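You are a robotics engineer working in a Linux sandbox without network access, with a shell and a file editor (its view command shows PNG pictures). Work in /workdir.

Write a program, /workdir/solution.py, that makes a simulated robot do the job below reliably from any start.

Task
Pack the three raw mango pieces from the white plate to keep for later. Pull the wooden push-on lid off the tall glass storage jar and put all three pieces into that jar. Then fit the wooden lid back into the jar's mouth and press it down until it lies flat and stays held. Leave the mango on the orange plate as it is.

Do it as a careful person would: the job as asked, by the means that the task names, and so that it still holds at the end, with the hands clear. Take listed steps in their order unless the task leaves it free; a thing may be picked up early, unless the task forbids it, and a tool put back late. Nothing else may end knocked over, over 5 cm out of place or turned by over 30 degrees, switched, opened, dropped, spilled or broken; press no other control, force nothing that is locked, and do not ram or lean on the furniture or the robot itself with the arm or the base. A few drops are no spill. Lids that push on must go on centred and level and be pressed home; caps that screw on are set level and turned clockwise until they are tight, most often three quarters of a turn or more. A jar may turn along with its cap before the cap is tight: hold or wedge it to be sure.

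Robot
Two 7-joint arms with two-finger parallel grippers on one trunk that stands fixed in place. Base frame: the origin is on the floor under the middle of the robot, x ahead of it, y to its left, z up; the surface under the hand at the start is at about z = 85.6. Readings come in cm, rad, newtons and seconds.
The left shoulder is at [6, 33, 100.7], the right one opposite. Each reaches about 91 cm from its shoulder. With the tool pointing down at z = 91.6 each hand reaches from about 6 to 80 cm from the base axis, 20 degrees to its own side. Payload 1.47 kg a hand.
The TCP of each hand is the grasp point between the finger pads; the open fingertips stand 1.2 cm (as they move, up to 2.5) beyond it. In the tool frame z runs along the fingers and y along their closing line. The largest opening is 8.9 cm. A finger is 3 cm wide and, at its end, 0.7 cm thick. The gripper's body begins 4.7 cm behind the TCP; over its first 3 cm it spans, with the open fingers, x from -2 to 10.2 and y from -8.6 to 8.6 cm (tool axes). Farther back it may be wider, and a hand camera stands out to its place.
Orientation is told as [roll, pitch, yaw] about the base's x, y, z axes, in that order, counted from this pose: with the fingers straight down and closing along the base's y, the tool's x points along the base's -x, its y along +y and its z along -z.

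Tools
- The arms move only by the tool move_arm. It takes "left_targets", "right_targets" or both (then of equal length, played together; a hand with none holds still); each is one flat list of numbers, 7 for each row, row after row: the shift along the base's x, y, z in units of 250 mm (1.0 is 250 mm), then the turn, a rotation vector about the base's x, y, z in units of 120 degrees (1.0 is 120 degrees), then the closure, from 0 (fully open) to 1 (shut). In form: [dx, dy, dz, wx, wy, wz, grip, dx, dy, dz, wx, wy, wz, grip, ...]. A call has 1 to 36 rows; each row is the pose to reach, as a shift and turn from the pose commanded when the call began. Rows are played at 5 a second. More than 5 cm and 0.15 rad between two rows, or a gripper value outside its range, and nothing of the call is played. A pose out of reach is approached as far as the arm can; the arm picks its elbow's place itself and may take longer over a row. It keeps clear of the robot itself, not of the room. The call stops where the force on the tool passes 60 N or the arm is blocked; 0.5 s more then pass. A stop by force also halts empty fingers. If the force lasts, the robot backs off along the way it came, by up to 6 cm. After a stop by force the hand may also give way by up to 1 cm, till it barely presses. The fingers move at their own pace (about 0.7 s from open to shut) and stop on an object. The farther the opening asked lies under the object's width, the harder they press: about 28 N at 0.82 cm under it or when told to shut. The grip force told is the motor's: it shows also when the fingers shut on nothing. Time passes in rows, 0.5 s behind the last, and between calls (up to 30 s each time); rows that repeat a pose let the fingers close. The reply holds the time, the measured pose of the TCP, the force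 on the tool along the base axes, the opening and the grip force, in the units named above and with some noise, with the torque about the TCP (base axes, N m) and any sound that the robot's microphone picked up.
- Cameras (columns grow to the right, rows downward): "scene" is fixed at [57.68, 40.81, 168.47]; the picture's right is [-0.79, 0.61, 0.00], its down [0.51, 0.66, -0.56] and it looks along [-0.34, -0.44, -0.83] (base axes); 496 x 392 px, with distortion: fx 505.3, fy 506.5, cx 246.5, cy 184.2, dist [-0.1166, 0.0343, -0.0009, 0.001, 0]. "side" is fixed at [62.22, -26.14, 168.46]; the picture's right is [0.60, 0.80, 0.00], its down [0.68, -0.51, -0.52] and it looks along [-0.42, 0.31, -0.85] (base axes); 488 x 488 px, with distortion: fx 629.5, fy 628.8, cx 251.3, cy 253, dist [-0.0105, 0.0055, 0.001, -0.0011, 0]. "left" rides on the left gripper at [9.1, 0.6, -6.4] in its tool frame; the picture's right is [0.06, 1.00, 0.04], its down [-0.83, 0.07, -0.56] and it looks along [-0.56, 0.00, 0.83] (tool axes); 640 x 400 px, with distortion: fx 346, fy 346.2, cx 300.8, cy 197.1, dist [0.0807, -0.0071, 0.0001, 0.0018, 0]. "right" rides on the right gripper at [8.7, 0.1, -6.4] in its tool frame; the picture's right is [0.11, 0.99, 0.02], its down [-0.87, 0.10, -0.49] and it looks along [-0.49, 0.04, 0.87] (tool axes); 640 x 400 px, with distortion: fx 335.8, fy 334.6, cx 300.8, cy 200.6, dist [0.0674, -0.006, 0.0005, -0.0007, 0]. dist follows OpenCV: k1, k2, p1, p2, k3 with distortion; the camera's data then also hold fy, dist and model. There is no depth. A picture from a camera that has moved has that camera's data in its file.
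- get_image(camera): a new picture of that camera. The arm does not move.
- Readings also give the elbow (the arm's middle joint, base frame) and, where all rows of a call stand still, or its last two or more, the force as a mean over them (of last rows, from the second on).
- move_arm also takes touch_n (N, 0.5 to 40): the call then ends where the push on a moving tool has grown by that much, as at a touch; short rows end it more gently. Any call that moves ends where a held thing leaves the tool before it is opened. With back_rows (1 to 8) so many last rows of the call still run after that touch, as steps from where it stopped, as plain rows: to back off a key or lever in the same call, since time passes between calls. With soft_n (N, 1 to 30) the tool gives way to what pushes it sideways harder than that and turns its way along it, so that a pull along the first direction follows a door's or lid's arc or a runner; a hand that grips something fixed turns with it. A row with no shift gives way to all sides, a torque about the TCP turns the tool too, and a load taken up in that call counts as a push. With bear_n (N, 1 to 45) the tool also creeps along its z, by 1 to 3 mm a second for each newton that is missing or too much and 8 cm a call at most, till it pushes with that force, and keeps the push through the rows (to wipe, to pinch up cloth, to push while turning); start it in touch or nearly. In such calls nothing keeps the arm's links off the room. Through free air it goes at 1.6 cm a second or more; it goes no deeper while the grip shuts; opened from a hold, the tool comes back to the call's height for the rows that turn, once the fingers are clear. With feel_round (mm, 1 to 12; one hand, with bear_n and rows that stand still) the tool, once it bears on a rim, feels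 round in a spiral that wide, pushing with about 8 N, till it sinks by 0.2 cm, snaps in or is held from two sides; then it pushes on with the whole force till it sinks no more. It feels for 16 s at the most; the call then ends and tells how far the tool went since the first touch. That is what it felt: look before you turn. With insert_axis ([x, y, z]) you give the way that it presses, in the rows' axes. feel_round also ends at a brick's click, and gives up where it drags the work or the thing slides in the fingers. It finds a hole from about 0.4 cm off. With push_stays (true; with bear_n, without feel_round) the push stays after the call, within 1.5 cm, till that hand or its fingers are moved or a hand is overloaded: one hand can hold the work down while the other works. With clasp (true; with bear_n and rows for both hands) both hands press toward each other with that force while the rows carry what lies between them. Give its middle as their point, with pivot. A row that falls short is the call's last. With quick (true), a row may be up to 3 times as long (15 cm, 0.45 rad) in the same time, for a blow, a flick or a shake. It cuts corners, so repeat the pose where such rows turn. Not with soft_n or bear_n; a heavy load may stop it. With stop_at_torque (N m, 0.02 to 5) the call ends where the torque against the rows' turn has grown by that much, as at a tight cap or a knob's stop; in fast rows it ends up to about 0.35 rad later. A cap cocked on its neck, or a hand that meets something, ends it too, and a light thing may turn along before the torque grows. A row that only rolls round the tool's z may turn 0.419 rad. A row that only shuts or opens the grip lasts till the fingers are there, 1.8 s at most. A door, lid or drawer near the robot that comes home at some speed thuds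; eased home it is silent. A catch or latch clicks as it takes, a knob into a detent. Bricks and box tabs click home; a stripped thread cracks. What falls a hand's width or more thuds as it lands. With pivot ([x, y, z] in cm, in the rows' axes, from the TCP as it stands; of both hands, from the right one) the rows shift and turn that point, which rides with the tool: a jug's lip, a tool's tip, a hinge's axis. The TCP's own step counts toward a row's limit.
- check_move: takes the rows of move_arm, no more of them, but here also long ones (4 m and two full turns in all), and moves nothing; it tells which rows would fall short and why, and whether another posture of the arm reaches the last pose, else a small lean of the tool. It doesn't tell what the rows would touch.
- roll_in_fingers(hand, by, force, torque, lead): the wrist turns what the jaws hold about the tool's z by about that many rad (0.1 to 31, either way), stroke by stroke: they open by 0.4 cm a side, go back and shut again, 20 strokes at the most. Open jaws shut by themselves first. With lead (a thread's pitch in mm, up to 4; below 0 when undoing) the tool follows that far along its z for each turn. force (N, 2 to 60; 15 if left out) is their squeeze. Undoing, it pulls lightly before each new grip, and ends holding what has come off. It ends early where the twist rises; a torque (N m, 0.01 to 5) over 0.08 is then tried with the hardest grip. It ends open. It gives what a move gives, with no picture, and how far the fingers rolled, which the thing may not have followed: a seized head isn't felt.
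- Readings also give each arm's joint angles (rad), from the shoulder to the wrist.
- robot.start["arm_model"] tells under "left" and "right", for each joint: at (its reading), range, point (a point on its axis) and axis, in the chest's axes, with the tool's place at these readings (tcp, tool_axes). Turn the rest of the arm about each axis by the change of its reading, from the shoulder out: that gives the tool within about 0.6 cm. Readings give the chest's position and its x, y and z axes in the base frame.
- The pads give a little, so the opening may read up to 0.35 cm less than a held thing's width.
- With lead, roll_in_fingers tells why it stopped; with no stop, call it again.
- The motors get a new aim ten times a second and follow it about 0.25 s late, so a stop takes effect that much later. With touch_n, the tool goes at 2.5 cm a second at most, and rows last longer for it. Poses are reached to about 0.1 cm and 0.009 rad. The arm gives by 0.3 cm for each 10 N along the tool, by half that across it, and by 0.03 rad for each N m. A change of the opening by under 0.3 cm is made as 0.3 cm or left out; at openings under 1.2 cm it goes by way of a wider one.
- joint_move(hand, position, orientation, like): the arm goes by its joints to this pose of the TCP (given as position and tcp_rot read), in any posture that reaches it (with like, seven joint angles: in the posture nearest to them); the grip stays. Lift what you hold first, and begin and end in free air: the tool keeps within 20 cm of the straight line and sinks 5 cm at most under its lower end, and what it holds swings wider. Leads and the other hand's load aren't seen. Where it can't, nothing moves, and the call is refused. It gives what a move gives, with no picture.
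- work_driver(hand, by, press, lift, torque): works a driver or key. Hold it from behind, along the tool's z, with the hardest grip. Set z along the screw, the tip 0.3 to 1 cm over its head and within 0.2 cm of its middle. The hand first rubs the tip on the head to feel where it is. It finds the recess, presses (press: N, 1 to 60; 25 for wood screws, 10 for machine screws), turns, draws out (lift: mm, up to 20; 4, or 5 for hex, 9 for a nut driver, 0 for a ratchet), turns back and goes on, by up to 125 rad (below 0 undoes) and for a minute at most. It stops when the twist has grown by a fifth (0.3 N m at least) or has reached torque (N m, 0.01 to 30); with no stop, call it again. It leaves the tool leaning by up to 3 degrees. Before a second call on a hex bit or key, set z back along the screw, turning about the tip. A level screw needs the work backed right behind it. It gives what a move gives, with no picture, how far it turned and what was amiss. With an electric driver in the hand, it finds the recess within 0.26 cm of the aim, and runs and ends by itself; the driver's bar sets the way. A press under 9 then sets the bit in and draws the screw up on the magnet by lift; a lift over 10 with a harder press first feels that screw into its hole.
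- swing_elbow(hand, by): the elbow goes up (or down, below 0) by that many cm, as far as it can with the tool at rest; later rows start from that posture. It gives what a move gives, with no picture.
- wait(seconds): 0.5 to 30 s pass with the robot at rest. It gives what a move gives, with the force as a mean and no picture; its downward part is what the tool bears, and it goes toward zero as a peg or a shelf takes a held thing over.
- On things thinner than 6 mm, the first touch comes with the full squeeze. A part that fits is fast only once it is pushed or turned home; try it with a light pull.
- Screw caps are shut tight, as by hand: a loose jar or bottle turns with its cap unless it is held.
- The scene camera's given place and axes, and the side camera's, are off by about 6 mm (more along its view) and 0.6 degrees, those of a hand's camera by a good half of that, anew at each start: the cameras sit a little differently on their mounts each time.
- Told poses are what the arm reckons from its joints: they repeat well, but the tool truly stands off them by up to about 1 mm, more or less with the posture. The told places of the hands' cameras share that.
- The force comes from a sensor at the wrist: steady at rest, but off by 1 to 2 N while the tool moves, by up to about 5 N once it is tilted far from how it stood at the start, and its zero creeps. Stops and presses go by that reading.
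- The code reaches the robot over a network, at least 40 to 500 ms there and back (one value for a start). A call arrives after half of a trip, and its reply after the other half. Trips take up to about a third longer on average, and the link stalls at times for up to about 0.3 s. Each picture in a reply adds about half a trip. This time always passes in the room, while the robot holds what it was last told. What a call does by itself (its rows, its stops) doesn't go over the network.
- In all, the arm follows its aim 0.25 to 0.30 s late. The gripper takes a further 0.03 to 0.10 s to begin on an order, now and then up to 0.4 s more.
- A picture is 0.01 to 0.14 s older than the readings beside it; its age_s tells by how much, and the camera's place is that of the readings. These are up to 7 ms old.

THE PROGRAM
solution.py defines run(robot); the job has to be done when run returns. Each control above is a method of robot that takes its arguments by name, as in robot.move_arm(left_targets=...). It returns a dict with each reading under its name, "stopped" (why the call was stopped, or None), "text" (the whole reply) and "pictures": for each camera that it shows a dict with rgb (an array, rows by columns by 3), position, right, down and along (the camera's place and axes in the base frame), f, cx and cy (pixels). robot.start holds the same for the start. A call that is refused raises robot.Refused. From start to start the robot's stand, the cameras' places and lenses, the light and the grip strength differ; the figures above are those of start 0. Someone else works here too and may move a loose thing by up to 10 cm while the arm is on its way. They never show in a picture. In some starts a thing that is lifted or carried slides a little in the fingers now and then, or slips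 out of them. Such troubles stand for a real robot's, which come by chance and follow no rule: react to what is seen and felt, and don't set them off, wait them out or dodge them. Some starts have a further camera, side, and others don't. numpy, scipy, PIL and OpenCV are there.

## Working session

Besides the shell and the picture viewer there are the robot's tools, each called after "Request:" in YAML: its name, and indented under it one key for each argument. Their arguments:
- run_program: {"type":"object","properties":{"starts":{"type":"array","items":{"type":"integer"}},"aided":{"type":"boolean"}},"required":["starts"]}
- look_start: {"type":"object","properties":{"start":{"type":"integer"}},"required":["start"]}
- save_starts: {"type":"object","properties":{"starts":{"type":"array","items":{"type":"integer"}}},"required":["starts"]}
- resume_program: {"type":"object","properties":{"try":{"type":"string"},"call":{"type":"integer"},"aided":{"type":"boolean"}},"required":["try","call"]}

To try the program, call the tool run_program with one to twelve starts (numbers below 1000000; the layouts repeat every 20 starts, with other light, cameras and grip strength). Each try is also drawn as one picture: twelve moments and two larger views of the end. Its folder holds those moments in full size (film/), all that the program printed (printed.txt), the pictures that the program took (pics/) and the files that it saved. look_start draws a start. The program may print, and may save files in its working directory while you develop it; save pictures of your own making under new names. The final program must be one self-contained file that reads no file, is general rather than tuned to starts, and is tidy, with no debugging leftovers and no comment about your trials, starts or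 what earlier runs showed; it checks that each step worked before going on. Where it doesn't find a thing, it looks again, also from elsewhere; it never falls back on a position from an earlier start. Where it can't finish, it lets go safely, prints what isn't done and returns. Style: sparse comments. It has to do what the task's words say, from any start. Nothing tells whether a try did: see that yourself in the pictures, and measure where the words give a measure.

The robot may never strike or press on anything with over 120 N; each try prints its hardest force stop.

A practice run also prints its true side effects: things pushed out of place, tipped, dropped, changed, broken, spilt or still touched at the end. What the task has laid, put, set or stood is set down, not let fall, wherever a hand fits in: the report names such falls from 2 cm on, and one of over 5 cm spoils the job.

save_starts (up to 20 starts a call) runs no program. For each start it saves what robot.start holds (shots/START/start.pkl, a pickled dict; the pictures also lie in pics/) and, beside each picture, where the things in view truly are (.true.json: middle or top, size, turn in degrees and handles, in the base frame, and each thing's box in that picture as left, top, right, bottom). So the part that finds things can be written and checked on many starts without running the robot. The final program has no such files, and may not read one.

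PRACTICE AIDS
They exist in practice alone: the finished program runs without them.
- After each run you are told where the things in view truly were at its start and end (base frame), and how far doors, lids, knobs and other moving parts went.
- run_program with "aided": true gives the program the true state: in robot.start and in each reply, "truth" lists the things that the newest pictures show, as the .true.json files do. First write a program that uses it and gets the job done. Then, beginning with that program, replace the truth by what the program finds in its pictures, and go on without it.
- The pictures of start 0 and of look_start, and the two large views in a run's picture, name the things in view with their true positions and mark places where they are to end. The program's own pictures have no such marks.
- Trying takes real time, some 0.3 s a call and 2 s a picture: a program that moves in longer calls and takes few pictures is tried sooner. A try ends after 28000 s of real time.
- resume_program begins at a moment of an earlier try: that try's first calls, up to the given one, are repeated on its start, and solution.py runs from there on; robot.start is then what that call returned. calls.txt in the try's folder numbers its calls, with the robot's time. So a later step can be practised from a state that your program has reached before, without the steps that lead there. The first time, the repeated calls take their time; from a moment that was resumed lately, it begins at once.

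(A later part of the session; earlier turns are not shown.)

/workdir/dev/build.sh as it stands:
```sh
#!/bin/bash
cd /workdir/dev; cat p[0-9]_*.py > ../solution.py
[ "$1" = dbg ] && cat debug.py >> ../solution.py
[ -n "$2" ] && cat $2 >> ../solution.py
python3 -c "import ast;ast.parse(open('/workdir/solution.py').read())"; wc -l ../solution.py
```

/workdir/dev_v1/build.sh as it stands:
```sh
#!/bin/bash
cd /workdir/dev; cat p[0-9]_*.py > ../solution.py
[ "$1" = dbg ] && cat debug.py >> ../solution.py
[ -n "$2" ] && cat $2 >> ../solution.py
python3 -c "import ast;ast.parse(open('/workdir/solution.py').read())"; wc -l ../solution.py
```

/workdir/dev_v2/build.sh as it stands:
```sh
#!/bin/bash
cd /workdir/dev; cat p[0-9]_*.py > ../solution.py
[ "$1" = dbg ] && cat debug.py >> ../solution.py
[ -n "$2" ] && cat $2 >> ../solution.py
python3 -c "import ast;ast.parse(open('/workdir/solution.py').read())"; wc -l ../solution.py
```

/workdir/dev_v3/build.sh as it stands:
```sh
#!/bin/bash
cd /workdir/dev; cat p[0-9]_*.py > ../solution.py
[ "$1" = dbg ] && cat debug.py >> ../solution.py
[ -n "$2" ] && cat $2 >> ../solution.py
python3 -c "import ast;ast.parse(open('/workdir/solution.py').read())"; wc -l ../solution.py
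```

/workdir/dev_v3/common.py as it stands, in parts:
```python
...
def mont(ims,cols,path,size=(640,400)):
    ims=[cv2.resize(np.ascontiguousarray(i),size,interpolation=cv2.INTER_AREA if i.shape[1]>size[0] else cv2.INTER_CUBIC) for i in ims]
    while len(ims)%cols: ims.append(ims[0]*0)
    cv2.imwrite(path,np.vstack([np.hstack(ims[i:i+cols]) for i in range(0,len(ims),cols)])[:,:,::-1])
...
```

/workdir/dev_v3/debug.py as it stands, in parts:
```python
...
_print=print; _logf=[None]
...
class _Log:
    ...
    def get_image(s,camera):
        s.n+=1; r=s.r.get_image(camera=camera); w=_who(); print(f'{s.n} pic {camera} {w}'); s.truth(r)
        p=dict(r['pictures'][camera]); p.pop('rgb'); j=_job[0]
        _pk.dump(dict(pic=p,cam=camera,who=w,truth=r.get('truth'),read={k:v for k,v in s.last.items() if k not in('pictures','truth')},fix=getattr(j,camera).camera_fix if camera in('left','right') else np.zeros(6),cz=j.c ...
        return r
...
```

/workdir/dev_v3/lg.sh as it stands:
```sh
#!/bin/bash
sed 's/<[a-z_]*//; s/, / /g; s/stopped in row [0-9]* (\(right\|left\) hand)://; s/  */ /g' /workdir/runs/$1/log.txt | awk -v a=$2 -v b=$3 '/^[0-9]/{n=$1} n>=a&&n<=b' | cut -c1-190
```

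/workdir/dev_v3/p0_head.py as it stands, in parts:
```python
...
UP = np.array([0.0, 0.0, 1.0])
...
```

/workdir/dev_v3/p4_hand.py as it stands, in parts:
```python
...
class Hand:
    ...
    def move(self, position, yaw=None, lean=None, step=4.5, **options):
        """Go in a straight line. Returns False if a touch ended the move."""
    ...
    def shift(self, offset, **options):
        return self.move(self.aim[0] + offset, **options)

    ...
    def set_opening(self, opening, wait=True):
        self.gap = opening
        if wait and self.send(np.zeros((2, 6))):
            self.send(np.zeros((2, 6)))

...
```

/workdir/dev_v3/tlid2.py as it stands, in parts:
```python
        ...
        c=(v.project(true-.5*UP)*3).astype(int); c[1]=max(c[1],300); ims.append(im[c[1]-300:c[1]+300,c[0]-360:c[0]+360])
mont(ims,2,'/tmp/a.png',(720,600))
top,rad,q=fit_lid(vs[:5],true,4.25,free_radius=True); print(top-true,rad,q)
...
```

Request:
run_program:
  starts: [40500,51231,7342,623,88804,12345,906,271827,4448,31409,555,777771]

```text
start 40500: the program ran to its end; ended at 258 s after 141 calls; force stops 0; side effects: none; picture: runs/045_start40500/film.png
truly, at the start (base frame, cm): glass storage jar middle [39.0, 11.0, 91.3], turned -77.0 degrees; raw mango piece middle [37.0, -5.6, 87.0], turned -69.0 degrees; raw mango piece middle [42.3, -11.1, 86.8], turned -69.0 degrees; raw mango piece middle [35.4, -12.7, 86.8], turned -69.0 degrees; lid middle [39.0, 11.0, 97.3], turned -77.0 degrees; side plate middle [38.5, -9.4, 86.6], turned -69.0 degrees; pickle jar lid middle [59.6, -14.5, 95.2], turned -114.0 degrees; raw mango piece middle [52.3, 24.3, 87.5], turned 97.0 degrees; raw mango piece middle [51.3, 25.2, 86.7], turned 117.0 degrees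; raw mango piece middle [51.6, 23.2, 86.7], turned -68.0 degrees; raw mango piece middle [53.7, 22.3, 87.4], turned 113.0 degrees; raw mango piece middle [51.4, 27.2, 86.6], turned 67.0 degrees; raw mango piece middle [53.4, 26.0, 87.3], turned -13.0 degrees; raw mango piece middle [52.6, 23.7, 86.5], turned -64.0 degrees; raw mango piece middle [52.6, 25.1, 86.6], turned -178.0 degrees; raw mango piece middle [53.3, 20.8, 86.7], turned -118.0 degrees
truly, at the end (base frame, cm): glass storage jar middle [39.0, 11.0, 91.3], turned -77.0 degrees; raw mango piece middle [39.7, 11.1, 86.8], turned -54.0 degrees; raw mango piece middle [36.1, 10.9, 86.7], turned 14.0 degrees; raw mango piece middle [37.8, 9.1, 86.5], turned 136.0 degrees; lid middle [39.0, 11.0, 97.3], turned -77.0 degrees; side plate middle [38.5, -9.3, 86.6], turned -69.0 degrees; raw mango piece middle [52.3, 24.3, 87.5], turned 97.0 degrees; raw mango piece middle [51.3, 25.2, 86.7], turned 117.0 degrees; raw mango piece middle [51.6, 23.2, 86.7], turned -68.0 degrees; raw mango piece middle [53.7, 22.3, 87.4], turned 113.0 degrees; raw mango piece middle [51.4, 27.2, 86.6], turned 67.0 degrees; raw mango piece middle [52.6, 23.7, 86.5], turned -64.0 degrees; raw mango piece middle [53.3, 20.8, 86.7], turned -118.0 degrees; raw mango piece middle [52.6, 25.1, 86.6], turned -178.0 degrees; raw mango piece middle [53.4, 26.0, 87.3], turned -13.0 degrees; raw mango piece middle [54.6, 20.5, 87.3], turned -149.0 degrees
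truly, parts that move: kitchen scale tare button slides from 0 (shut) to 2 (open) mm: -0 at the start, -0 to -0 on the way, -0 at the end
The mango is packed and the lid is home.

start 51231: the program ran to its end; ended at 242 s after 144 calls; force stops 0; side effects: none; picture: runs/045_start51231/film.png
truly, at the start (base frame, cm): glass storage jar middle [35.0, 11.7, 91.2], turned -69.0 degrees; raw mango piece middle [33.7, -8.8, 86.8], turned -76.0 degrees; raw mango piece middle [38.3, -14.9, 86.7], turned -76.0 degrees; raw mango piece middle [31.3, -15.6, 86.7], turned -76.0 degrees; pickle jar lid middle [55.3, -17.8, 95.1], turned -73.0 degrees; lid middle [35.0, 11.7, 97.2], turned -69.0 degrees; side plate middle [34.7, -12.7, 86.5], turned -76.0 degrees; pickle jar middle [55.3, -17.8, 90.4], turned -73.0 degrees; mixing spoon middle [52.4, 1.2, 86.4], turned -29.0 degrees; teaspoon middle [57.7, -8.1, 86.2], turned -6.0 degrees; raw mango piece middle [50.3, 22.6, 87.3], turned 92.0 degrees; raw mango piece middle [51.5, 20.5, 87.3], turned 108.0 degrees; raw mango piece middle [49.3, 23.5, 86.6], turned 112.0 degrees; raw mango piece middle [49.5, 21.5, 86.6], turned -73.0 degrees; raw mango piece middle [51.5, 24.1, 87.1], turned -18.0 degrees; raw mango piece middle [49.7, 25.6, 86.5], turned 62.0 degrees
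truly, at the end (base frame, cm): glass storage jar middle [35.0, 11.7, 91.2], turned -69.0 degrees; raw mango piece middle [38.3, 11.7, 86.5], turned -106.0 degrees; raw mango piece middle [32.0, 11.1, 86.4], turned -71.0 degrees; raw mango piece middle [34.0, 10.9, 86.6], turned -73.0 degrees; lid middle [35.0, 11.7, 97.2], turned -70.0 degrees; side plate middle [34.8, -12.6, 86.5], turned -76.0 degrees; raw mango piece middle [50.3, 22.6, 87.3], turned 92.0 degrees; raw mango piece middle [49.3, 23.5, 86.6], turned 112.0 degrees; raw mango piece middle [49.5, 21.5, 86.6], turned -73.0 degrees; raw mango piece middle [49.7, 25.6, 86.5], turned 62.0 degrees; raw mango piece middle [51.5, 20.5, 87.3], turned 108.0 degrees; raw mango piece middle [50.5, 21.9, 86.4], turned -69.0 degrees; raw mango piece middle [50.7, 23.4, 86.5], turned 177.0 degrees; raw mango piece middle [51.5, 24.1, 87.1], turned -18.0 degrees; raw mango piece middle [50.9, 19.0, 86.5], turned -123.0 degrees; raw mango piece middle [51.0, 25.3, 86.5], turned 124.0 degrees
The mango is packed and the lid is home.

start 7342: the program ran to its end; ended at 238 s after 139 calls; force stops 0; side effects: none; picture: runs/045_start7342/film.png
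truly, at the start (base frame, cm): glass storage jar middle [40.6, -0.9, 92.5], turned -88.0 degrees; raw mango piece middle [36.7, -18.7, 88.1], turned -95.0 degrees; raw mango piece middle [39.1, -26.0, 87.9], turned -95.0 degrees; raw mango piece middle [32.2, -24.3, 87.9], turned -95.0 degrees; lid middle [40.6, -0.9, 98.5], turned -88.0 degrees; side plate middle [36.4, -22.7, 87.8], turned -95.0 degrees; pickle jar lid middle [55.6, -30.1, 96.3], turned -79.0 degrees; raw mango piece middle [55.6, 7.7, 87.8], turned -81.0 degrees; raw mango piece middle [56.6, 8.7, 88.6], turned 85.0 degrees; raw mango piece middle [55.7, 9.7, 87.9], turned 104.0 degrees; raw mango piece middle [57.5, 6.5, 88.6], turned 101.0 degrees; raw mango piece middle [56.7, 5.0, 87.8], turned -131.0 degrees; raw mango piece middle [58.0, 4.4, 88.4], turned -161.0 degrees; raw mango piece middle [56.7, 8.0, 87.7], turned -77.0 degrees; raw mango piece middle [56.3, 11.7, 87.7], turned 55.0 degrees; raw mango piece middle [57.0, 9.4, 87.7], turned 170.0 degrees
truly, at the end (base frame, cm): glass storage jar middle [40.7, -0.8, 92.5], turned -88.0 degrees; raw mango piece middle [44.0, -0.4, 87.7], turned -101.0 degrees; raw mango piece middle [39.2, -1.6, 87.8], turned -61.0 degrees; raw mango piece middle [42.6, -0.5, 87.8], turned -111.0 degrees; lid middle [40.7, -0.8, 98.5], turned -88.0 degrees; side plate middle [36.4, -22.7, 87.8], turned -95.0 degrees; raw mango piece middle [56.6, 8.7, 88.6], turned 85.0 degrees; raw mango piece middle [55.7, 9.7, 87.9], turned 104.0 degrees; raw mango piece middle [55.6, 7.7, 87.8], turned -81.0 degrees; raw mango piece middle [57.5, 6.5, 88.6], turned 101.0 degrees; raw mango piece middle [56.3, 11.7, 87.7], turned 55.0 degrees; raw mango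 piece middle [56.7, 8.0, 87.7], turned -77.0 degrees; raw mango piece middle [56.7, 5.0, 87.8], turned -131.0 degrees; raw mango piece middle [57.0, 9.4, 87.7], turned 170.0 degrees; raw mango piece middle [58.0, 10.1, 88.4], turned -25.0 degrees; raw mango piece middle [58.0, 4.4, 88.4], turned -161.0 degrees
truly, parts that move: kitchen scale tare button slides from 0 (shut) to 2 (open) mm: -0 at the start, -0 to -0 on the way, -0 at the end
The mango is packed and the lid is home.

start 623: the program ran to its end; ended at 300 s after 143 calls; force stops 0; side effects: none; picture: runs/045_start623/film.png
truly, at the start (base frame, cm): glass storage jar middle [36.3, 7.1, 92.5], turned -112.0 degrees; raw mango piece middle [32.6, -12.0, 88.1], turned -89.0 degrees; raw mango piece middle [35.7, -19.1, 88.0], turned -89.0 degrees; raw mango piece middle [28.7, -18.1, 88.0], turned -89.0 degrees; lid middle [36.3, 7.1, 98.5], turned -112.0 degrees; pickle jar lid middle [53.3, -23.5, 96.4], turned -114.0 degrees; side plate middle [32.6, -16.1, 87.8], turned -89.0 degrees; pickle jar middle [53.3, -23.5, 91.7], turned -114.0 degrees; raw mango piece middle [52.5, 17.1, 88.6], turned 86.0 degrees; raw mango piece middle [53.5, 14.9, 88.6], turned 102.0 degrees; raw mango piece middle [51.6, 16.1, 87.8], turned -79.0 degrees; raw mango piece middle [51.6, 18.1, 87.9], turned 106.0 degrees; raw mango piece middle [54.0, 12.9, 88.5], turned -159.0 degrees; raw mango piece middle [52.8, 13.4, 87.8], turned -129.0 degrees; raw mango piece middle [52.7, 16.5, 87.7], turned -75.0 degrees; raw mango piece middle [53.8, 18.5, 88.4], turned -24.0 degrees
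truly, at the end (base frame, cm): glass storage jar middle [36.3, 7.0, 92.5], turned -111.0 degrees; raw mango piece middle [38.9, 7.5, 87.8], turned -130.0 degrees; raw mango piece middle [33.2, 6.4, 87.7], turned -68.0 degrees; raw mango piece middle [36.7, 6.8, 87.9], turned -93.0 degrees; lid middle [36.3, 7.0, 98.5], turned -115.0 degrees; side plate middle [32.7, -16.0, 87.8], turned -89.0 degrees; raw mango piece middle [52.5, 17.1, 88.6], turned 86.0 degrees; raw mango piece middle [51.6, 18.1, 87.9], turned 106.0 degrees; raw mango piece middle [51.6, 16.1, 87.8], turned -79.0 degrees; raw mango piece middle [52.2, 20.1, 87.8], turned 56.0 degrees; raw mango piece middle [53.5, 14.9, 88.6], turned 102.0 degrees; raw mango piece middle [52.7, 16.5, 87.7], turned -75.0 degrees; raw mango piece middle [52.9, 17.9, 87.8], turned 171.0 degrees; raw mango piece middle [52.8, 13.4, 87.8], turned -129.0 degrees; raw mango piece middle [53.8, 18.5, 88.4], turned -24.0 degrees; raw mango piece middle [54.0, 12.9, 88.5], turned -159.0 degrees
The mango is packed and the lid is home.

start 88804: the program ran to its end; ended at 237 s after 142 calls; force stops 0; side effects: none; picture: runs/045_start88804/film.png
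truly, at the start (base frame, cm): glass storage jar middle [40.4, 6.9, 90.9], turned -83.0 degrees; raw mango piece middle [38.1, -14.2, 86.5], turned -92.0 degrees; raw mango piece middle [40.8, -21.4, 86.4], turned -92.0 degrees; raw mango piece middle [33.8, -20.1, 86.4], turned -92.0 degrees; lid middle [40.4, 6.9, 96.9], turned -83.0 degrees; pickle jar lid middle [58.8, -21.1, 94.7], turned -98.0 degrees; side plate middle [37.9, -18.2, 86.2], turned -92.0 degrees; pickle jar middle [58.8, -21.1, 90.1], turned -98.0 degrees; teaspoon middle [53.5, -10.2, 85.9], turned -28.0 degrees
truly, at the end (base frame, cm): glass storage jar middle [40.4, 6.9, 90.9], turned -83.0 degrees; raw mango piece middle [39.4, 6.2, 86.2], turned -78.0 degrees; raw mango piece middle [42.0, 9.8, 86.2], turned 147.0 degrees; raw mango piece middle [43.4, 5.8, 86.2], turned -113.0 degrees; lid middle [40.4, 6.9, 96.9], turned -84.0 degrees; side plate middle [38.0, -18.2, 86.2], turned -92.0 degrees; raw mango piece middle [54.4, 18.9, 87.0], turned 92.0 degrees; raw mango piece middle [53.5, 19.8, 86.3], turned 112.0 degrees; raw mango piece middle [53.6, 17.8, 86.2], turned -73.0 degrees; raw mango piece middle [55.6, 16.8, 87.0], turned 108.0 degrees; raw mango piece middle [53.8, 21.8, 86.2], turned 62.0 degrees; raw mango piece middle [54.7, 18.2, 86.1], turned -69.0 degrees; raw mango piece middle [55.1, 15.3, 86.2], turned -123.0 degrees; raw mango piece middle [54.8, 19.7, 86.2], turned 177.0 degrees; raw mango piece middle [55.6, 20.4, 86.8], turned -18.0 degrees; raw mango piece middle [56.4, 14.8, 86.8], turned -153.0 degrees
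truly, parts that move: kitchen scale tare button slides from 0 (shut) to 2 (open) mm: -0 at the start, -0 to -0 on the way, -0 at the end
The mango is packed and the lid is home.

start 12345: the program ran to its end; ended at 303 s after 147 calls; force stops 0; side effects: none; picture: runs/045_start12345/film.png
truly, at the start (base frame, cm): glass storage jar middle [40.3, 8.9, 91.0], turned -67.0 degrees; raw mango piece middle [41.4, -9.2, 86.6], turned -91.0 degrees; raw mango piece middle [44.3, -16.4, 86.4], turned -91.0 degrees; raw mango piece middle [37.3, -15.2, 86.5], turned -91.0 degrees; lid middle [40.3, 8.9, 97.0], turned -67.0 degrees; side plate middle [41.3, -13.3, 86.3], turned -91.0 degrees; pickle jar lid middle [62.2, -16.8, 94.8], turned -48.0 degrees; pickle jar middle [62.2, -16.8, 90.2], turned -48.0 degrees; mixing spoon middle [57.8, -0.4, 86.2], turned -4.0 degrees
truly, at the end (base frame, cm): glass storage jar middle [40.3, 8.9, 91.0], turned -67.0 degrees; raw mango piece middle [40.6, 8.6, 86.5], turned -62.0 degrees; raw mango piece middle [37.8, 10.0, 86.3], turned -42.0 degrees; raw mango piece middle [38.8, 9.0, 86.3], turned -117.0 degrees; lid middle [40.3, 8.9, 97.0], turned -66.0 degrees; side plate middle [41.3, -13.2, 86.3], turned -91.0 degrees; raw mango piece middle [54.7, 23.2, 87.1], turned 97.0 degrees; raw mango piece middle [54.0, 22.1, 86.3], turned -69.0 degrees; raw mango piece middle [53.7, 24.0, 86.4], turned 116.0 degrees; raw mango piece middle [56.1, 21.2, 87.1], turned 113.0 degrees; raw mango piece middle [53.9, 26.1, 86.2], turned 66.0 degrees; raw mango piece middle [55.6, 19.7, 86.3], turned -119.0 degrees; raw mango piece middle [55.0, 22.6, 86.2], turned -65.0 degrees; raw mango piece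 middle [55.0, 24.0, 86.2], turned -179.0 degrees; raw mango piece middle [55.8, 24.9, 86.9], turned -14.0 degrees; raw mango piece middle [57.0, 19.3, 86.9], turned -149.0 degrees
The mango is packed and the lid is home.

start 906: the program ran to its end; ended at 282 s after 145 calls; force stops 0; side effects: none; picture: runs/045_start906/film.png
truly, at the start (base frame, cm): glass storage jar middle [38.4, 4.5, 92.6], turned -93.0 degrees; raw mango piece middle [38.2, -15.3, 88.2], turned -88.0 degrees; raw mango piece middle [41.4, -22.3, 88.1], turned -88.0 degrees; raw mango piece middle [34.4, -21.5, 88.1], turned -88.0 degrees; lid middle [38.4, 4.5, 98.6], turned -93.0 degrees; raw mango piece middle [54.7, 18.0, 88.7], turned 93.0 degrees; raw mango piece middle [55.9, 15.9, 88.7], turned 109.0 degrees; raw mango piece middle [53.8, 16.9, 87.9], turned -72.0 degrees; raw mango piece middle [53.7, 18.9, 88.0], turned 112.0 degrees; raw mango piece middle [55.3, 14.4, 87.9], turned -122.0 degrees; raw mango piece middle [56.7, 14.0, 88.5], turned -153.0 degrees; raw mango piece middle [54.9, 17.4, 87.8], turned -68.0 degrees; raw mango piece middle [55.8, 19.6, 88.5], turned -17.0 degrees; raw mango piece middle [55.0, 18.8, 87.9], turned 178.0 degrees; raw mango piece middle [54.0, 21.0, 87.9], turned 63.0 degrees; raw mango piece middle [56.1, 16.3, 87.8], turned -125.0 degrees
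truly, at the end (base frame, cm): glass storage jar middle [38.4, 4.6, 92.6], turned -92.0 degrees; raw mango piece middle [39.7, 4.5, 87.9], turned -78.0 degrees; raw mango piece middle [36.0, 3.1, 87.9], turned 5.0 degrees; raw mango piece middle [37.5, 3.5, 88.0], turned -60.0 degrees; lid middle [38.4, 4.6, 98.6], turned -92.0 degrees; side plate middle [38.4, -19.3, 87.9], turned -88.0 degrees; raw mango piece middle [54.7, 18.0, 88.7], turned 93.0 degrees; raw mango piece middle [53.8, 16.9, 87.9], turned -72.0 degrees; raw mango piece middle [53.7, 18.9, 88.0], turned 112.0 degrees; raw mango piece middle [55.9, 15.9, 88.7], turned 109.0 degrees; raw mango piece middle [54.0, 21.0, 87.9], turned 63.0 degrees; raw mango piece middle [55.3, 14.4, 87.9], turned -122.0 degrees; raw mango piece middle [54.9, 17.4, 87.8], turned -68.0 degrees; raw mango piece middle [55.0, 18.8, 87.9], turned 178.0 degrees; raw mango piece middle [55.8, 19.6, 88.5], turned -17.0 degrees; raw mango piece middle [56.7, 14.0, 88.5], turned -153.0 degrees
The mango is packed and the lid is home.

start 271827: the program ran to its end; ended at 307 s after 145 calls; force stops 0; side effects: none; picture: runs/045_start271827/film.png
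truly, at the start (base frame, cm): glass storage jar middle [39.5, -0.9, 91.5], turned -103.0 degrees; raw mango piece middle [37.2, -19.1, 87.1], turned -79.0 degrees; raw mango piece middle [41.5, -25.5, 86.9], turned -79.0 degrees; raw mango piece middle [34.5, -25.8, 87.0], turned -79.0 degrees; lid middle [39.5, -0.9, 97.5], turned -103.0 degrees; side plate middle [38.0, -23.1, 86.8], turned -79.0 degrees; pickle jar lid middle [55.3, -32.0, 95.3], turned -56.0 degrees; raw mango piece middle [56.3, 7.3, 86.8], turned -81.0 degrees; raw mango piece middle [57.2, 8.2, 87.6], turned 84.0 degrees; raw mango piece middle [56.4, 9.3, 86.9], turned 104.0 degrees; raw mango piece middle [58.1, 6.0, 87.6], turned 100.0 degrees; raw mango piece middle [57.3, 4.6, 86.8], turned -131.0 degrees; raw mango piece middle [58.6, 4.0, 87.4], turned -161.0 degrees; raw mango piece middle [57.4, 7.6, 86.7], turned -77.0 degrees; raw mango piece middle [57.0, 11.3, 86.7], turned 54.0 degrees; raw mango piece middle [57.7, 9.0, 86.7], turned 169.0 degrees
truly, at the end (base frame, cm): glass storage jar middle [39.4, -0.8, 91.5], turned -104.0 degrees; raw mango piece middle [40.8, -0.8, 86.7], turned -80.0 degrees; raw mango piece middle [37.4, -2.6, 86.8], turned -107.0 degrees; raw mango piece middle [39.2, -1.8, 86.8], turned -103.0 degrees; lid middle [39.4, -0.8, 97.5], turned -103.0 degrees; side plate middle [38.1, -23.0, 86.8], turned -79.0 degrees; raw mango piece middle [57.2, 8.2, 87.6], turned 84.0 degrees; raw mango piece middle [56.4, 9.3, 86.9], turned 104.0 degrees; raw mango piece middle [56.3, 7.3, 86.8], turned -81.0 degrees; raw mango piece middle [57.0, 11.3, 86.7], turned 54.0 degrees; raw mango piece middle [58.1, 6.0, 87.6], turned 100.0 degrees; raw mango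 piece middle [57.4, 7.6, 86.7], turned -77.0 degrees; raw mango piece middle [57.7, 9.0, 86.7], turned 169.0 degrees; raw mango piece middle [57.3, 4.6, 86.8], turned -131.0 degrees; raw mango piece middle [58.6, 9.7, 87.4], turned -26.0 degrees; raw mango piece middle [58.3, 10.9, 86.7], turned 116.0 degrees
truly, parts that move: kitchen scale tare button slides from 0 (shut) to 2 (open) mm: -0 at the start, -0 to -0 on the way, -0 at the end
The mango is packed and the lid is home.

start 4448: the program ran to its end; ended at 267 s after 148 calls; force stops 0; side effects: none; picture: runs/045_start4448/film.png
truly, at the start (base frame, cm): glass storage jar middle [36.6, 2.6, 90.8], turned -85.0 degrees; raw mango piece middle [34.2, -17.6, 86.4], turned -103.0 degrees; raw mango piece middle [35.5, -25.1, 86.2], turned -103.0 degrees; raw mango piece middle [28.9, -22.5, 86.2], turned -103.0 degrees; lid middle [36.6, 2.6, 96.8], turned -85.0 degrees; pickle jar lid middle [54.2, -26.4, 94.6], turned -88.0 degrees; side plate middle [33.3, -21.5, 86.1], turned -103.0 degrees; pickle jar middle [54.2, -26.4, 90.0], turned -88.0 degrees; teaspoon middle [55.4, -16.9, 85.8], turned 5.0 degrees; salt dish middle [54.5, -1.8, 85.9], turned -88.0 degrees; mixing spoon middle [58.0, -10.8, 85.9], turned 5.0 degrees
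truly, at the end (base frame, cm): glass storage jar middle [36.7, 2.6, 90.8], turned -85.0 degrees; raw mango piece middle [37.6, 2.7, 85.9], turned -69.0 degrees; raw mango piece middle [35.5, 0.2, 86.0], turned 20.0 degrees; raw mango piece middle [35.1, 2.6, 86.1], turned 178.0 degrees; lid middle [36.7, 2.6, 96.8], turned -85.0 degrees; side plate middle [33.3, -21.5, 86.1], turned -103.0 degrees; raw mango piece middle [51.4, 14.5, 86.9], turned 90.0 degrees; raw mango piece middle [50.5, 13.4, 86.1], turned -75.0 degrees; raw mango piece middle [50.4, 15.4, 86.2], turned 110.0 degrees; raw mango piece middle [52.5, 12.4, 86.9], turned 106.0 degrees; raw mango piece middle [50.8, 17.5, 86.0], turned 60.0 degrees; raw mango piece middle [51.6, 13.9, 86.0], turned -71.0 degrees; raw mango piece middle [51.9, 10.9, 86.1], turned -125.0 degrees; raw mango piece middle [51.7, 15.3, 86.0], turned 175.0 degrees; raw mango piece middle [52.6, 16.0, 86.7], turned -20.0 degrees; raw mango piece middle [53.2, 10.4, 86.7], turned -155.0 degrees
The mango is packed and the lid is home.

start 31409: the program ran to its end; ended at 282 s after 145 calls; force stops 0; side effects: none; picture: runs/045_start31409/film.png
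truly, at the start (base frame, cm): glass storage jar middle [38.0, 8.2, 91.2], turned -92.0 degrees; raw mango piece middle [37.4, -10.8, 86.8], turned -103.0 degrees; raw mango piece middle [38.8, -18.4, 86.7], turned -103.0 degrees; raw mango piece middle [32.2, -15.8, 86.7], turned -103.0 degrees; lid middle [38.0, 8.2, 97.2], turned -92.0 degrees; pickle jar lid middle [59.2, -20.5, 95.0], turned -34.0 degrees; side plate middle [36.5, -14.8, 86.5], turned -103.0 degrees; raw mango piece middle [52.3, 20.0, 87.3], turned 95.0 degrees; raw mango piece middle [53.6, 18.0, 87.3], turned 111.0 degrees; raw mango piece middle [51.5, 18.9, 86.5], turned -70.0 degrees; raw mango piece middle [54.5, 16.0, 87.1], turned -151.0 degrees; raw mango piece middle [53.1, 16.4, 86.5], turned -120.0 degrees; raw mango piece middle [51.3, 20.8, 86.6], turned 115.0 degrees; raw mango piece middle [52.6, 19.4, 86.4], turned -66.0 degrees; raw mango piece middle [53.4, 21.6, 87.1], turned -15.0 degrees; raw mango piece middle [52.6, 20.8, 86.4], turned 180.0 degrees
truly, at the end (base frame, cm): glass storage jar middle [37.9, 8.4, 91.2], turned -92.0 degrees; raw mango piece middle [38.2, 8.7, 86.7], turned -74.0 degrees; raw mango piece middle [36.3, 5.7, 86.4], turned -28.0 degrees; raw mango piece middle [35.6, 7.5, 86.5], turned -133.0 degrees; lid middle [37.9, 8.7, 97.2], turned -92.0 degrees; side plate middle [36.6, -14.7, 86.5], turned -103.0 degrees; raw mango piece middle [52.3, 20.0, 87.3], turned 95.0 degrees; raw mango piece middle [51.3, 20.8, 86.6], turned 115.0 degrees; raw mango piece middle [51.5, 18.9, 86.5], turned -70.0 degrees; raw mango piece middle [51.5, 22.9, 86.4], turned 65.0 degrees; raw mango piece middle [53.6, 18.0, 87.3], turned 111.0 degrees;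 raw mango piece middle [52.6, 19.4, 86.4], turned -66.0 degrees; raw mango piece middle [52.6, 20.8, 86.4], turned 180.0 degrees; raw mango piece middle [53.4, 21.6, 87.1], turned -15.0 degrees; raw mango piece middle [53.1, 16.4, 86.5], turned -120.0 degrees; raw mango piece middle [52.9, 22.7, 86.4], turned 127.0 degrees
The mango is packed and the lid is home.

start 555: the program ran to its end; ended at 306 s after 146 calls; force stops 0; side effects: none; picture: runs/045_start555/film.png
truly, at the start (base frame, cm): glass storage jar middle [69.9, 6.4, 92.3], turned -79.0 degrees; raw mango piece middle [66.8, -12.3, 88.0], turned -79.0 degrees; raw mango piece middle [71.1, -18.7, 87.8], turned -79.0 degrees; raw mango piece middle [64.0, -19.0, 87.8], turned -79.0 degrees
truly, at the end (base frame, cm): glass storage jar middle [69.8, 6.7, 92.3], turned -79.0 degrees; raw mango piece middle [70.2, 6.5, 87.8], turned -72.0 degrees; raw mango piece middle [68.1, 8.8, 87.5], turned 87.0 degrees; raw mango piece middle [67.0, 6.8, 87.7], turned -73.0 degrees; lid middle [69.8, 6.7, 98.3], turned -76.0 degrees; side plate middle [67.7, -16.2, 87.6], turned -79.0 degrees; raw mango piece middle [85.3, 17.2, 88.5], turned 90.0 degrees; raw mango piece middle [84.4, 18.2, 87.7], turned 109.0 degrees; raw mango piece middle [84.4, 16.2, 87.7], turned -76.0 degrees; raw mango piece middle [84.8, 20.2, 87.6], turned 59.0 degrees; raw mango piece middle [86.4, 15.1, 88.4], turned 106.0 degrees; raw mango piece middle [85.5, 16.6, 87.5], turned -72.0 degrees; raw mango piece middle [85.8, 13.6, 87.7], turned -126.0 degrees; raw mango piece middle [85.7, 18.0, 87.6], turned 174.0 degrees; raw mango piece middle [86.6, 18.7, 88.3], turned -21.0 degrees;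 raw mango piece middle [87.1, 13.1, 88.3], turned -156.0 degrees
The mango is packed and the lid is home.

start 777771: the program ran to its end; ended at 261 s after 146 calls; force stops 0; side effects: none; picture: runs/045_start777771/film.png
truly, at the start (base frame, cm): glass storage jar middle [35.0, 11.7, 91.2], turned -69.0 degrees; raw mango piece middle [33.7, -8.8, 86.8], turned -76.0 degrees; raw mango piece middle [38.3, -14.9, 86.7], turned -76.0 degrees; raw mango piece middle [31.3, -15.6, 86.7], turned -76.0 degrees; lid middle [35.0, 11.7, 97.2], turned -69.0 degrees; pickle jar lid middle [55.3, -17.8, 95.1], turned -73.0 degrees; side plate middle [34.7, -12.7, 86.5], turned -76.0 degrees; pickle jar middle [55.3, -17.8, 90.4], turned -73.0 degrees; raw mango piece middle [50.3, 22.6, 87.3], turned 92.0 degrees; raw mango piece middle [51.5, 20.5, 87.3], turned 108.0 degrees; raw mango piece middle [49.5, 21.5, 86.6], turned -73.0 degrees; raw mango piece middle [49.3, 23.5, 86.6], turned 112.0 degrees; raw mango piece middle [52.3, 18.5, 87.2], turned -153.0 degrees; raw mango piece middle [50.9, 19.0, 86.5], turned -123.0 degrees; raw mango piece middle [51.5, 24.1, 87.1], turned -18.0 degrees; raw mango piece middle [50.5, 21.9, 86.4], turned -69.0 degrees
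truly, at the end (base frame, cm): glass storage jar middle [34.7, 11.9, 91.2], turned -70.0 degrees; raw mango piece middle [36.9, 11.3, 86.5], turned -103.0 degrees; raw mango piece middle [33.3, 11.2, 86.6], turned -100.0 degrees; raw mango piece middle [35.1, 14.1, 86.6], turned -3.0 degrees; lid middle [34.7, 11.9, 97.2], turned -72.0 degrees; side plate middle [34.7, -12.7, 86.5], turned -76.0 degrees; raw mango piece middle [50.3, 22.6, 87.3], turned 92.0 degrees; raw mango piece middle [49.3, 23.5, 86.6], turned 112.0 degrees; raw mango piece middle [49.5, 21.5, 86.6], turned -73.0 degrees; raw mango piece middle [49.7, 25.6, 86.5], turned 62.0 degrees; raw mango piece middle [51.5, 20.5, 87.3], turned 108.0 degrees; raw mango piece middle [50.5, 21.9, 86.4], turned -69.0 degrees; raw mango piece middle [50.7, 23.4, 86.5], turned 177.0 degrees; raw mango piece middle [51.5, 24.1, 87.1], turned -18.0 degrees; raw mango piece middle [50.9, 19.0, 86.5], turned -123.0 degrees; raw mango piece middle [51.0, 25.3, 86.5], turned 124.0 degrees
The mango is packed and the lid is home.
```

```bash
cd /workdir/runs/045_start31409; sed -n 118,145p calls.txt | xargs; cd ../../dev; python3 - <<'EOF'
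from common import *
fs=sorted(glob.glob('../runs/045_start31409/pics/*_right.png')); fs=fs[6:8]+fs[-3:]
ims=[]
for f in fs:
    im=cv2.imread(f)[:,:,::-1].copy(); cv2.putText(im,os.path.basename(f)[:3],(10,40),0,1.2,(255,0,0),3); ims.append(im)
ims.append(cv2.imread(sorted(glob.glob('../runs/045_start31409/film/*'))[-1])[:,:,::-1])
mont(ims,3,'/tmp/a.png',(560,350))
EOF
cat > x_probe.py <<'EOF'

def run(robot):
    r=robot.get_image(camera='right')
    _print(*[l for l in robot.start['text'].split('\n') if l.startswith(('heard','stopped','right_pos','right_contact','right_mean','right_width','left_pos'))],sep=' | ')
    _print([(t['name'],t['centre'],t['tilt'],t['foot_top_z']) for t in r['truth'] if t['name'] in('lid','glass storage jar')])
    raise RuntimeError('probe only')
EOF
```

```text
118 230.3 s get_image 119 232.3 s move_arm 120 234.9 s move_arm 121 236.9 s move_arm 122 239.3 s move_arm 123 240.8 s move_arm 124 243.8 s move_arm 125 244.1 s get_image 126 246.3 s move_arm 127 249.2 s move_arm 128 250.7 s move_arm 129 253.6 s move_arm 130 253.9 s get_image 131 255.5 s move_arm 132 257.2 s move_arm 133 259.6 s move_arm 134 262.4 s move_arm 135 265.9 s move_arm 136 267.0 s move_arm 137 269.8 s move_arm 138 271.4 s move_arm 139 273.0 s move_arm 140 274.6 s move_arm 141 274.9 s get_image 142 276.9 s move_arm 143 278.3 s move_arm 144 280.5 s move_arm 145 282.3 s move_arm
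```

View /tmp/a.png

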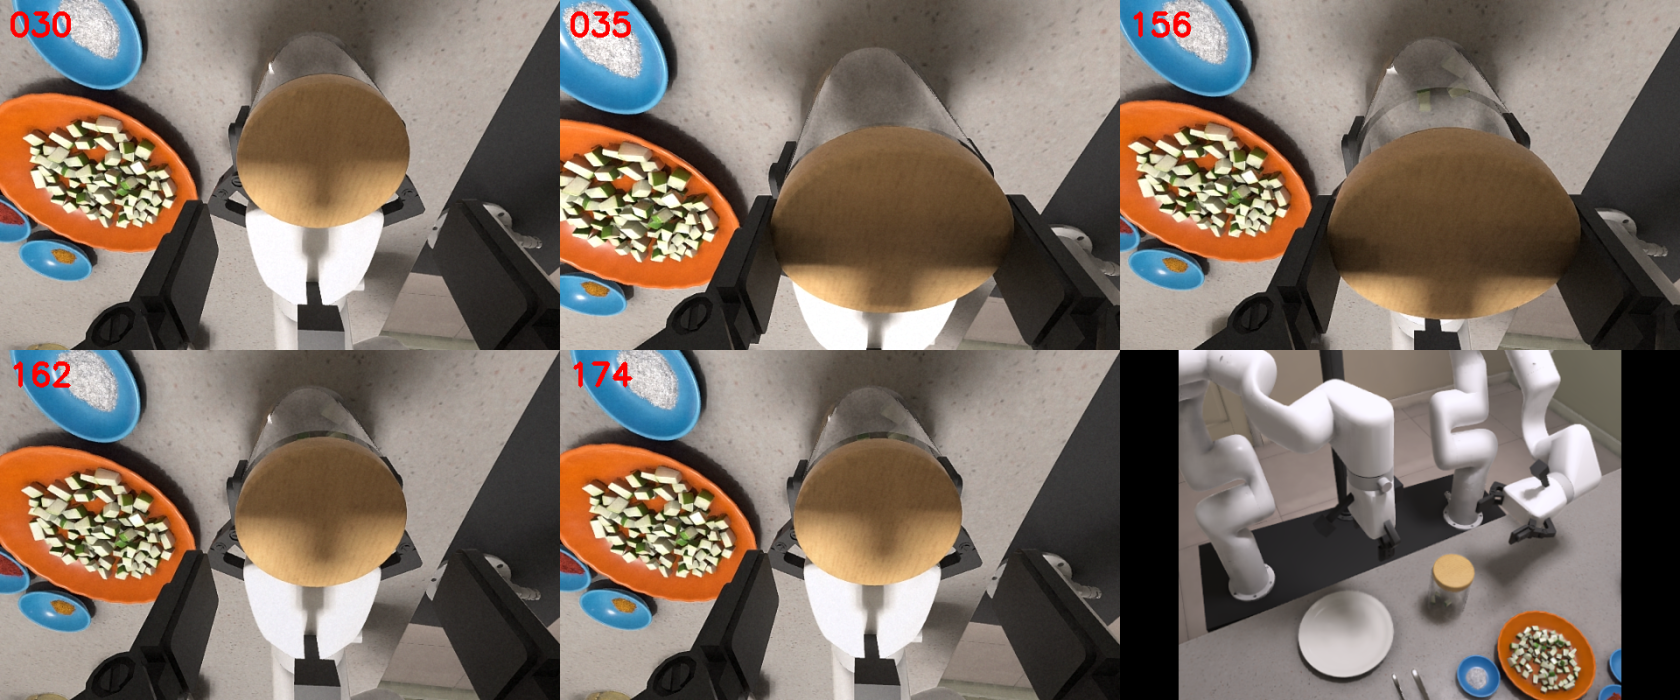

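```bash
cd /workdir/dev; cat > x_probe.py <<'EOF'

def run(robot):
    def show(r):
        _print(*[l for l in r['text'].split('\n') if l.startswith(('heard','stopped','right_pos','right_contact','right_mean','right_width'))],sep=' | ')
    def truth():
        r=robot.get_image(camera='right')
        _print([(t['name'],t['centre'],t['tilt'],t['foot_top_z']) for t in r['truth'] if t['name'] in('lid','glass storage jar')])
    show(robot.start); truth()
    h=Hand(robot,'right',dict(robot.start))
    h.move(np.array([37.9,8.65,98.2]),step=.3,touch_n=4); show(h.readings)
    h.set_opening(0); show(h.readings)
    for i in range(5):
        h.shift(.2*UP); show(h.readings)
    truth()
    raise RuntimeError('probe only')
EOF
./build.sh dbg x_probe.py
```

```text
1231 ../solution.py
```

Request:
resume_program:
  try: "045_start31409"
  call: 140
  aided: true

```text
start 31409: the program crashed; ended at 287 s after 9 calls; force stops 0; side effects: store jar is still touched; store jar/cap is still touched; picture: runs/046_start31409/film.png
truly, at the start (base frame, cm): glass storage jar middle [38.0, 8.2, 91.2], turned -92.0 degrees; raw mango piece middle [37.4, -10.8, 86.8], turned -103.0 degrees; raw mango piece middle [38.8, -18.4, 86.7], turned -103.0 degrees; raw mango piece middle [32.2, -15.8, 86.7], turned -103.0 degrees; lid middle [38.0, 8.2, 97.2], turned -92.0 degrees; pickle jar lid middle [59.2, -20.5, 95.0], turned -34.0 degrees; side plate middle [36.5, -14.8, 86.5], turned -103.0 degrees; raw mango piece middle [52.3, 20.0, 87.3], turned 95.0 degrees; raw mango piece middle [53.6, 18.0, 87.3], turned 111.0 degrees; raw mango piece middle [51.5, 18.9, 86.5], turned -70.0 degrees; raw mango piece middle [54.5, 16.0, 87.1], turned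 -151.0 degrees; raw mango piece middle [53.1, 16.4, 86.5], turned -120.0 degrees; raw mango piece middle [51.3, 20.8, 86.6], turned 115.0 degrees; raw mango piece middle [52.6, 19.4, 86.4], turned -66.0 degrees; raw mango piece middle [53.4, 21.6, 87.1], turned -15.0 degrees; raw mango piece middle [52.6, 20.8, 86.4], turned 180.0 degrees
truly, at the end (base frame, cm): glass storage jar middle [37.9, 8.4, 91.2], turned -92.0 degrees; raw mango piece middle [38.2, 8.7, 86.7], turned -74.0 degrees; raw mango piece middle [36.3, 5.7, 86.4], turned -28.0 degrees; raw mango piece middle [35.6, 7.5, 86.5], turned -134.0 degrees; lid middle [37.9, 8.7, 98.0], turned -92.0 degrees; raw mango piece middle [51.5, 18.9, 86.5], turned -70.0 degrees; raw mango piece middle [53.1, 16.4, 86.5], turned -120.0 degrees; raw mango piece middle [54.5, 16.0, 87.1], turned -151.0 degrees; raw mango piece middle [53.6, 18.0, 87.3], turned 111.0 degrees; raw mango piece middle [51.3, 20.8, 86.6], turned 115.0 degrees; raw mango piece middle [52.3, 20.0, 87.3], turned 95.0 degrees; salt dish middle [55.6, 6.2, 86.3], turned -64.0 degrees; raw mango piece middle [52.6, 19.4, 86.4], turned -66.0 degrees; raw mango piece middle [55.1, 15.2, 86.3], turned 9.0 degrees; raw mango piece middle [53.8, 18.3, 86.4], turned -123.0 degrees; raw mango piece middle [55.8, 14.0, 86.6], turned -7.0 degrees
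right_position: [37.85, 8.34, 103.01] | right_contact_force: [-0.3, 0.1, 0.0] | right_width: 8.83
[('glass storage jar', [37.9, 8.4, 91.2], 0, [85.5, 96.9]), ('lid', [37.9, 8.7, 97.2], 0, [95.9, 98.4])]
right_position: [37.9, 8.61, 98.26] | right_contact_force: [-0.2, 0.0, -0.1] | right_width: 8.83
right_position: [37.88, 8.61, 98.35] | right_contact_force: [-0.5, -0.8, 2.2] | right_mean force: [-0.35, -0.23, 2.04] | right_width: 8.32 | heard: pop
right_position: [37.85, 8.59, 98.39] | right_contact_force: [-0.2, -0.1, -0.9] | right_width: 8.32
right_position: [37.85, 8.59, 98.54] | right_contact_force: [-0.3, 0.2, -0.7] | right_width: 8.32
right_position: [37.85, 8.61, 98.78] | right_contact_force: [-0.1, 0.2, -0.4] | right_width: 8.32
right_position: [37.86, 8.61, 98.97] | right_contact_force: [-0.4, 0.0, -0.5] | right_width: 8.32
right_position: [37.89, 8.61, 99.23] | right_contact_force: [-0.1, -0.2, -0.6] | right_width: 8.32
[('glass storage jar', [37.9, 8.4, 91.2], 0, [85.5, 96.9]), ('lid', [37.9, 8.7, 98.0], 0, [96.7, 99.3])]
Traceback (most recent call last):
  File "solution.py", line 1231, in run
    raise RuntimeError('probe only')
RuntimeError: probe only
```

```bash
cd /workdir/dev; ./build.sh; grep -A22 "lid_in_hand<set" ../runs/032_start109/log.txt | cut -c1-170 | sed 's/<[a-z_]*//; s/  */ /g'
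```

```text
1157 ../solution.py
128 pic right lid_in_hand
 -> lid_in_hand [-0.08 0.33 0.55]
129 257.5 set_lid_in_mouth R [38.03, 7.8, 99.43] [ 0 0 101] F [0.2, -0.2, -0.7] w 8.33 27.7 g0.00 e 128.79 
130 260.5 set_lid_in_mouth R [38.01, 7.86, 98.36] [ 0 0 101] F [0.4, -0.4, 0.8] w 8.33 27.3 g0.00 e 128.7 stopped in row 11 (right hand): TOUCH
131 262.0 set_lid_in_mouth R [38.01, 7.76, 98.36] [ 0 0 101] F [0.3, 0.0, 0.2] w 8.88 0.0 g8.90 e 128.7 
132 264.9 over_lid R [37.9, 8.18, 103.11] [ -1 1 101] F [0.2, 0.0, 0.1] w 8.88 0.1 g8.90 e 128.79 
133 pic right hover_over_lid
 -> track_lid ([37.92 8.22 98.64] 4.24 [0. 0. 0.] 0.95)
 -> hover_over_lid True
 -> set_lid_in_mouth True
134 266.9 press_lid R [37.89, 8.19, 103.12] [ -1 1 101] F [0.2, -0.1, -0.2] w 3.0 0.1 g3.00 e 128.79 
135 269.7 press_lid R [37.88, 8.21, 101.12] [ 0 0 101] F [0.1, -0.2, 0.4] w 3.0 0.0 g3.00 e 128.69 stopped in row 10 (right hand): TOUCH
136 273.0 press_lid R [37.94, 8.38, 100.93] [ 0 0 101] F [-3.6, -2.8, 22.2] w 3.07 3.3 g3.00 e 128.69 heard: snap
137 275.5 press_lid R [37.88, 8.14, 103.01] [ 0 0 101] F [0.3, 0.0, 0.0] w 2.95 0.0 g3.00 e 128.79 
138 277.1 over_lid R [37.99, 8.3, 103.05] [ 0 0 101] F [0.2, 0.0, 0.2] w 8.88 0.1 g8.90 e 128.71 
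139 pic right hover_over_lid
 -> track_lid ([37.74 8.46 98.57] 4.24 [0. 0. 0.] 0.96)
 -> hover_over_lid True
 -> press_lid True
140 279.5 withdraw_right R [30.15, -5.72, 106.11] [ 0 0 101] F [0.1, -0.1, -0.2] w 8.88 0.1 g8.90 e 129.01 
141 281.0 release_jar L [37.72, 8.8, 93.14] [-132 90 -30] F [0.4, -0.1, -0.6] w 8.88 0.1 g8.90 e 129.9 j [0.278, 0.014, -0.257, 2.786, 1.775, 1.503, -2.8
142 283.2 release_jar L [35.98, 17.97, 93.13] [-100 90 1] F [0.1, -0.4, -1.2] w 8.88 0.1 g8.90 e 130.0 j [0.077, 0.01, -0.443, 2.791, 1.414, 1.632, -2.
143 284.9 withdraw_left L [35.95, 17.98, 107.66] [-23 90 78] F [0.1, -0.4, -1.0] w 8.88 0.2 g8.90 e 128.0 j [0.03, -0.569, -0.365, 2.8, 1.365, 1.513, -2.248] 
```

Request:
save_starts:
  starts: [31409]

```text
shots/31409: start.pkl, pics/000_scene.true.json, pics/000_right.true.json, pics/000_left.true.json, pics/000_side.true.json
```

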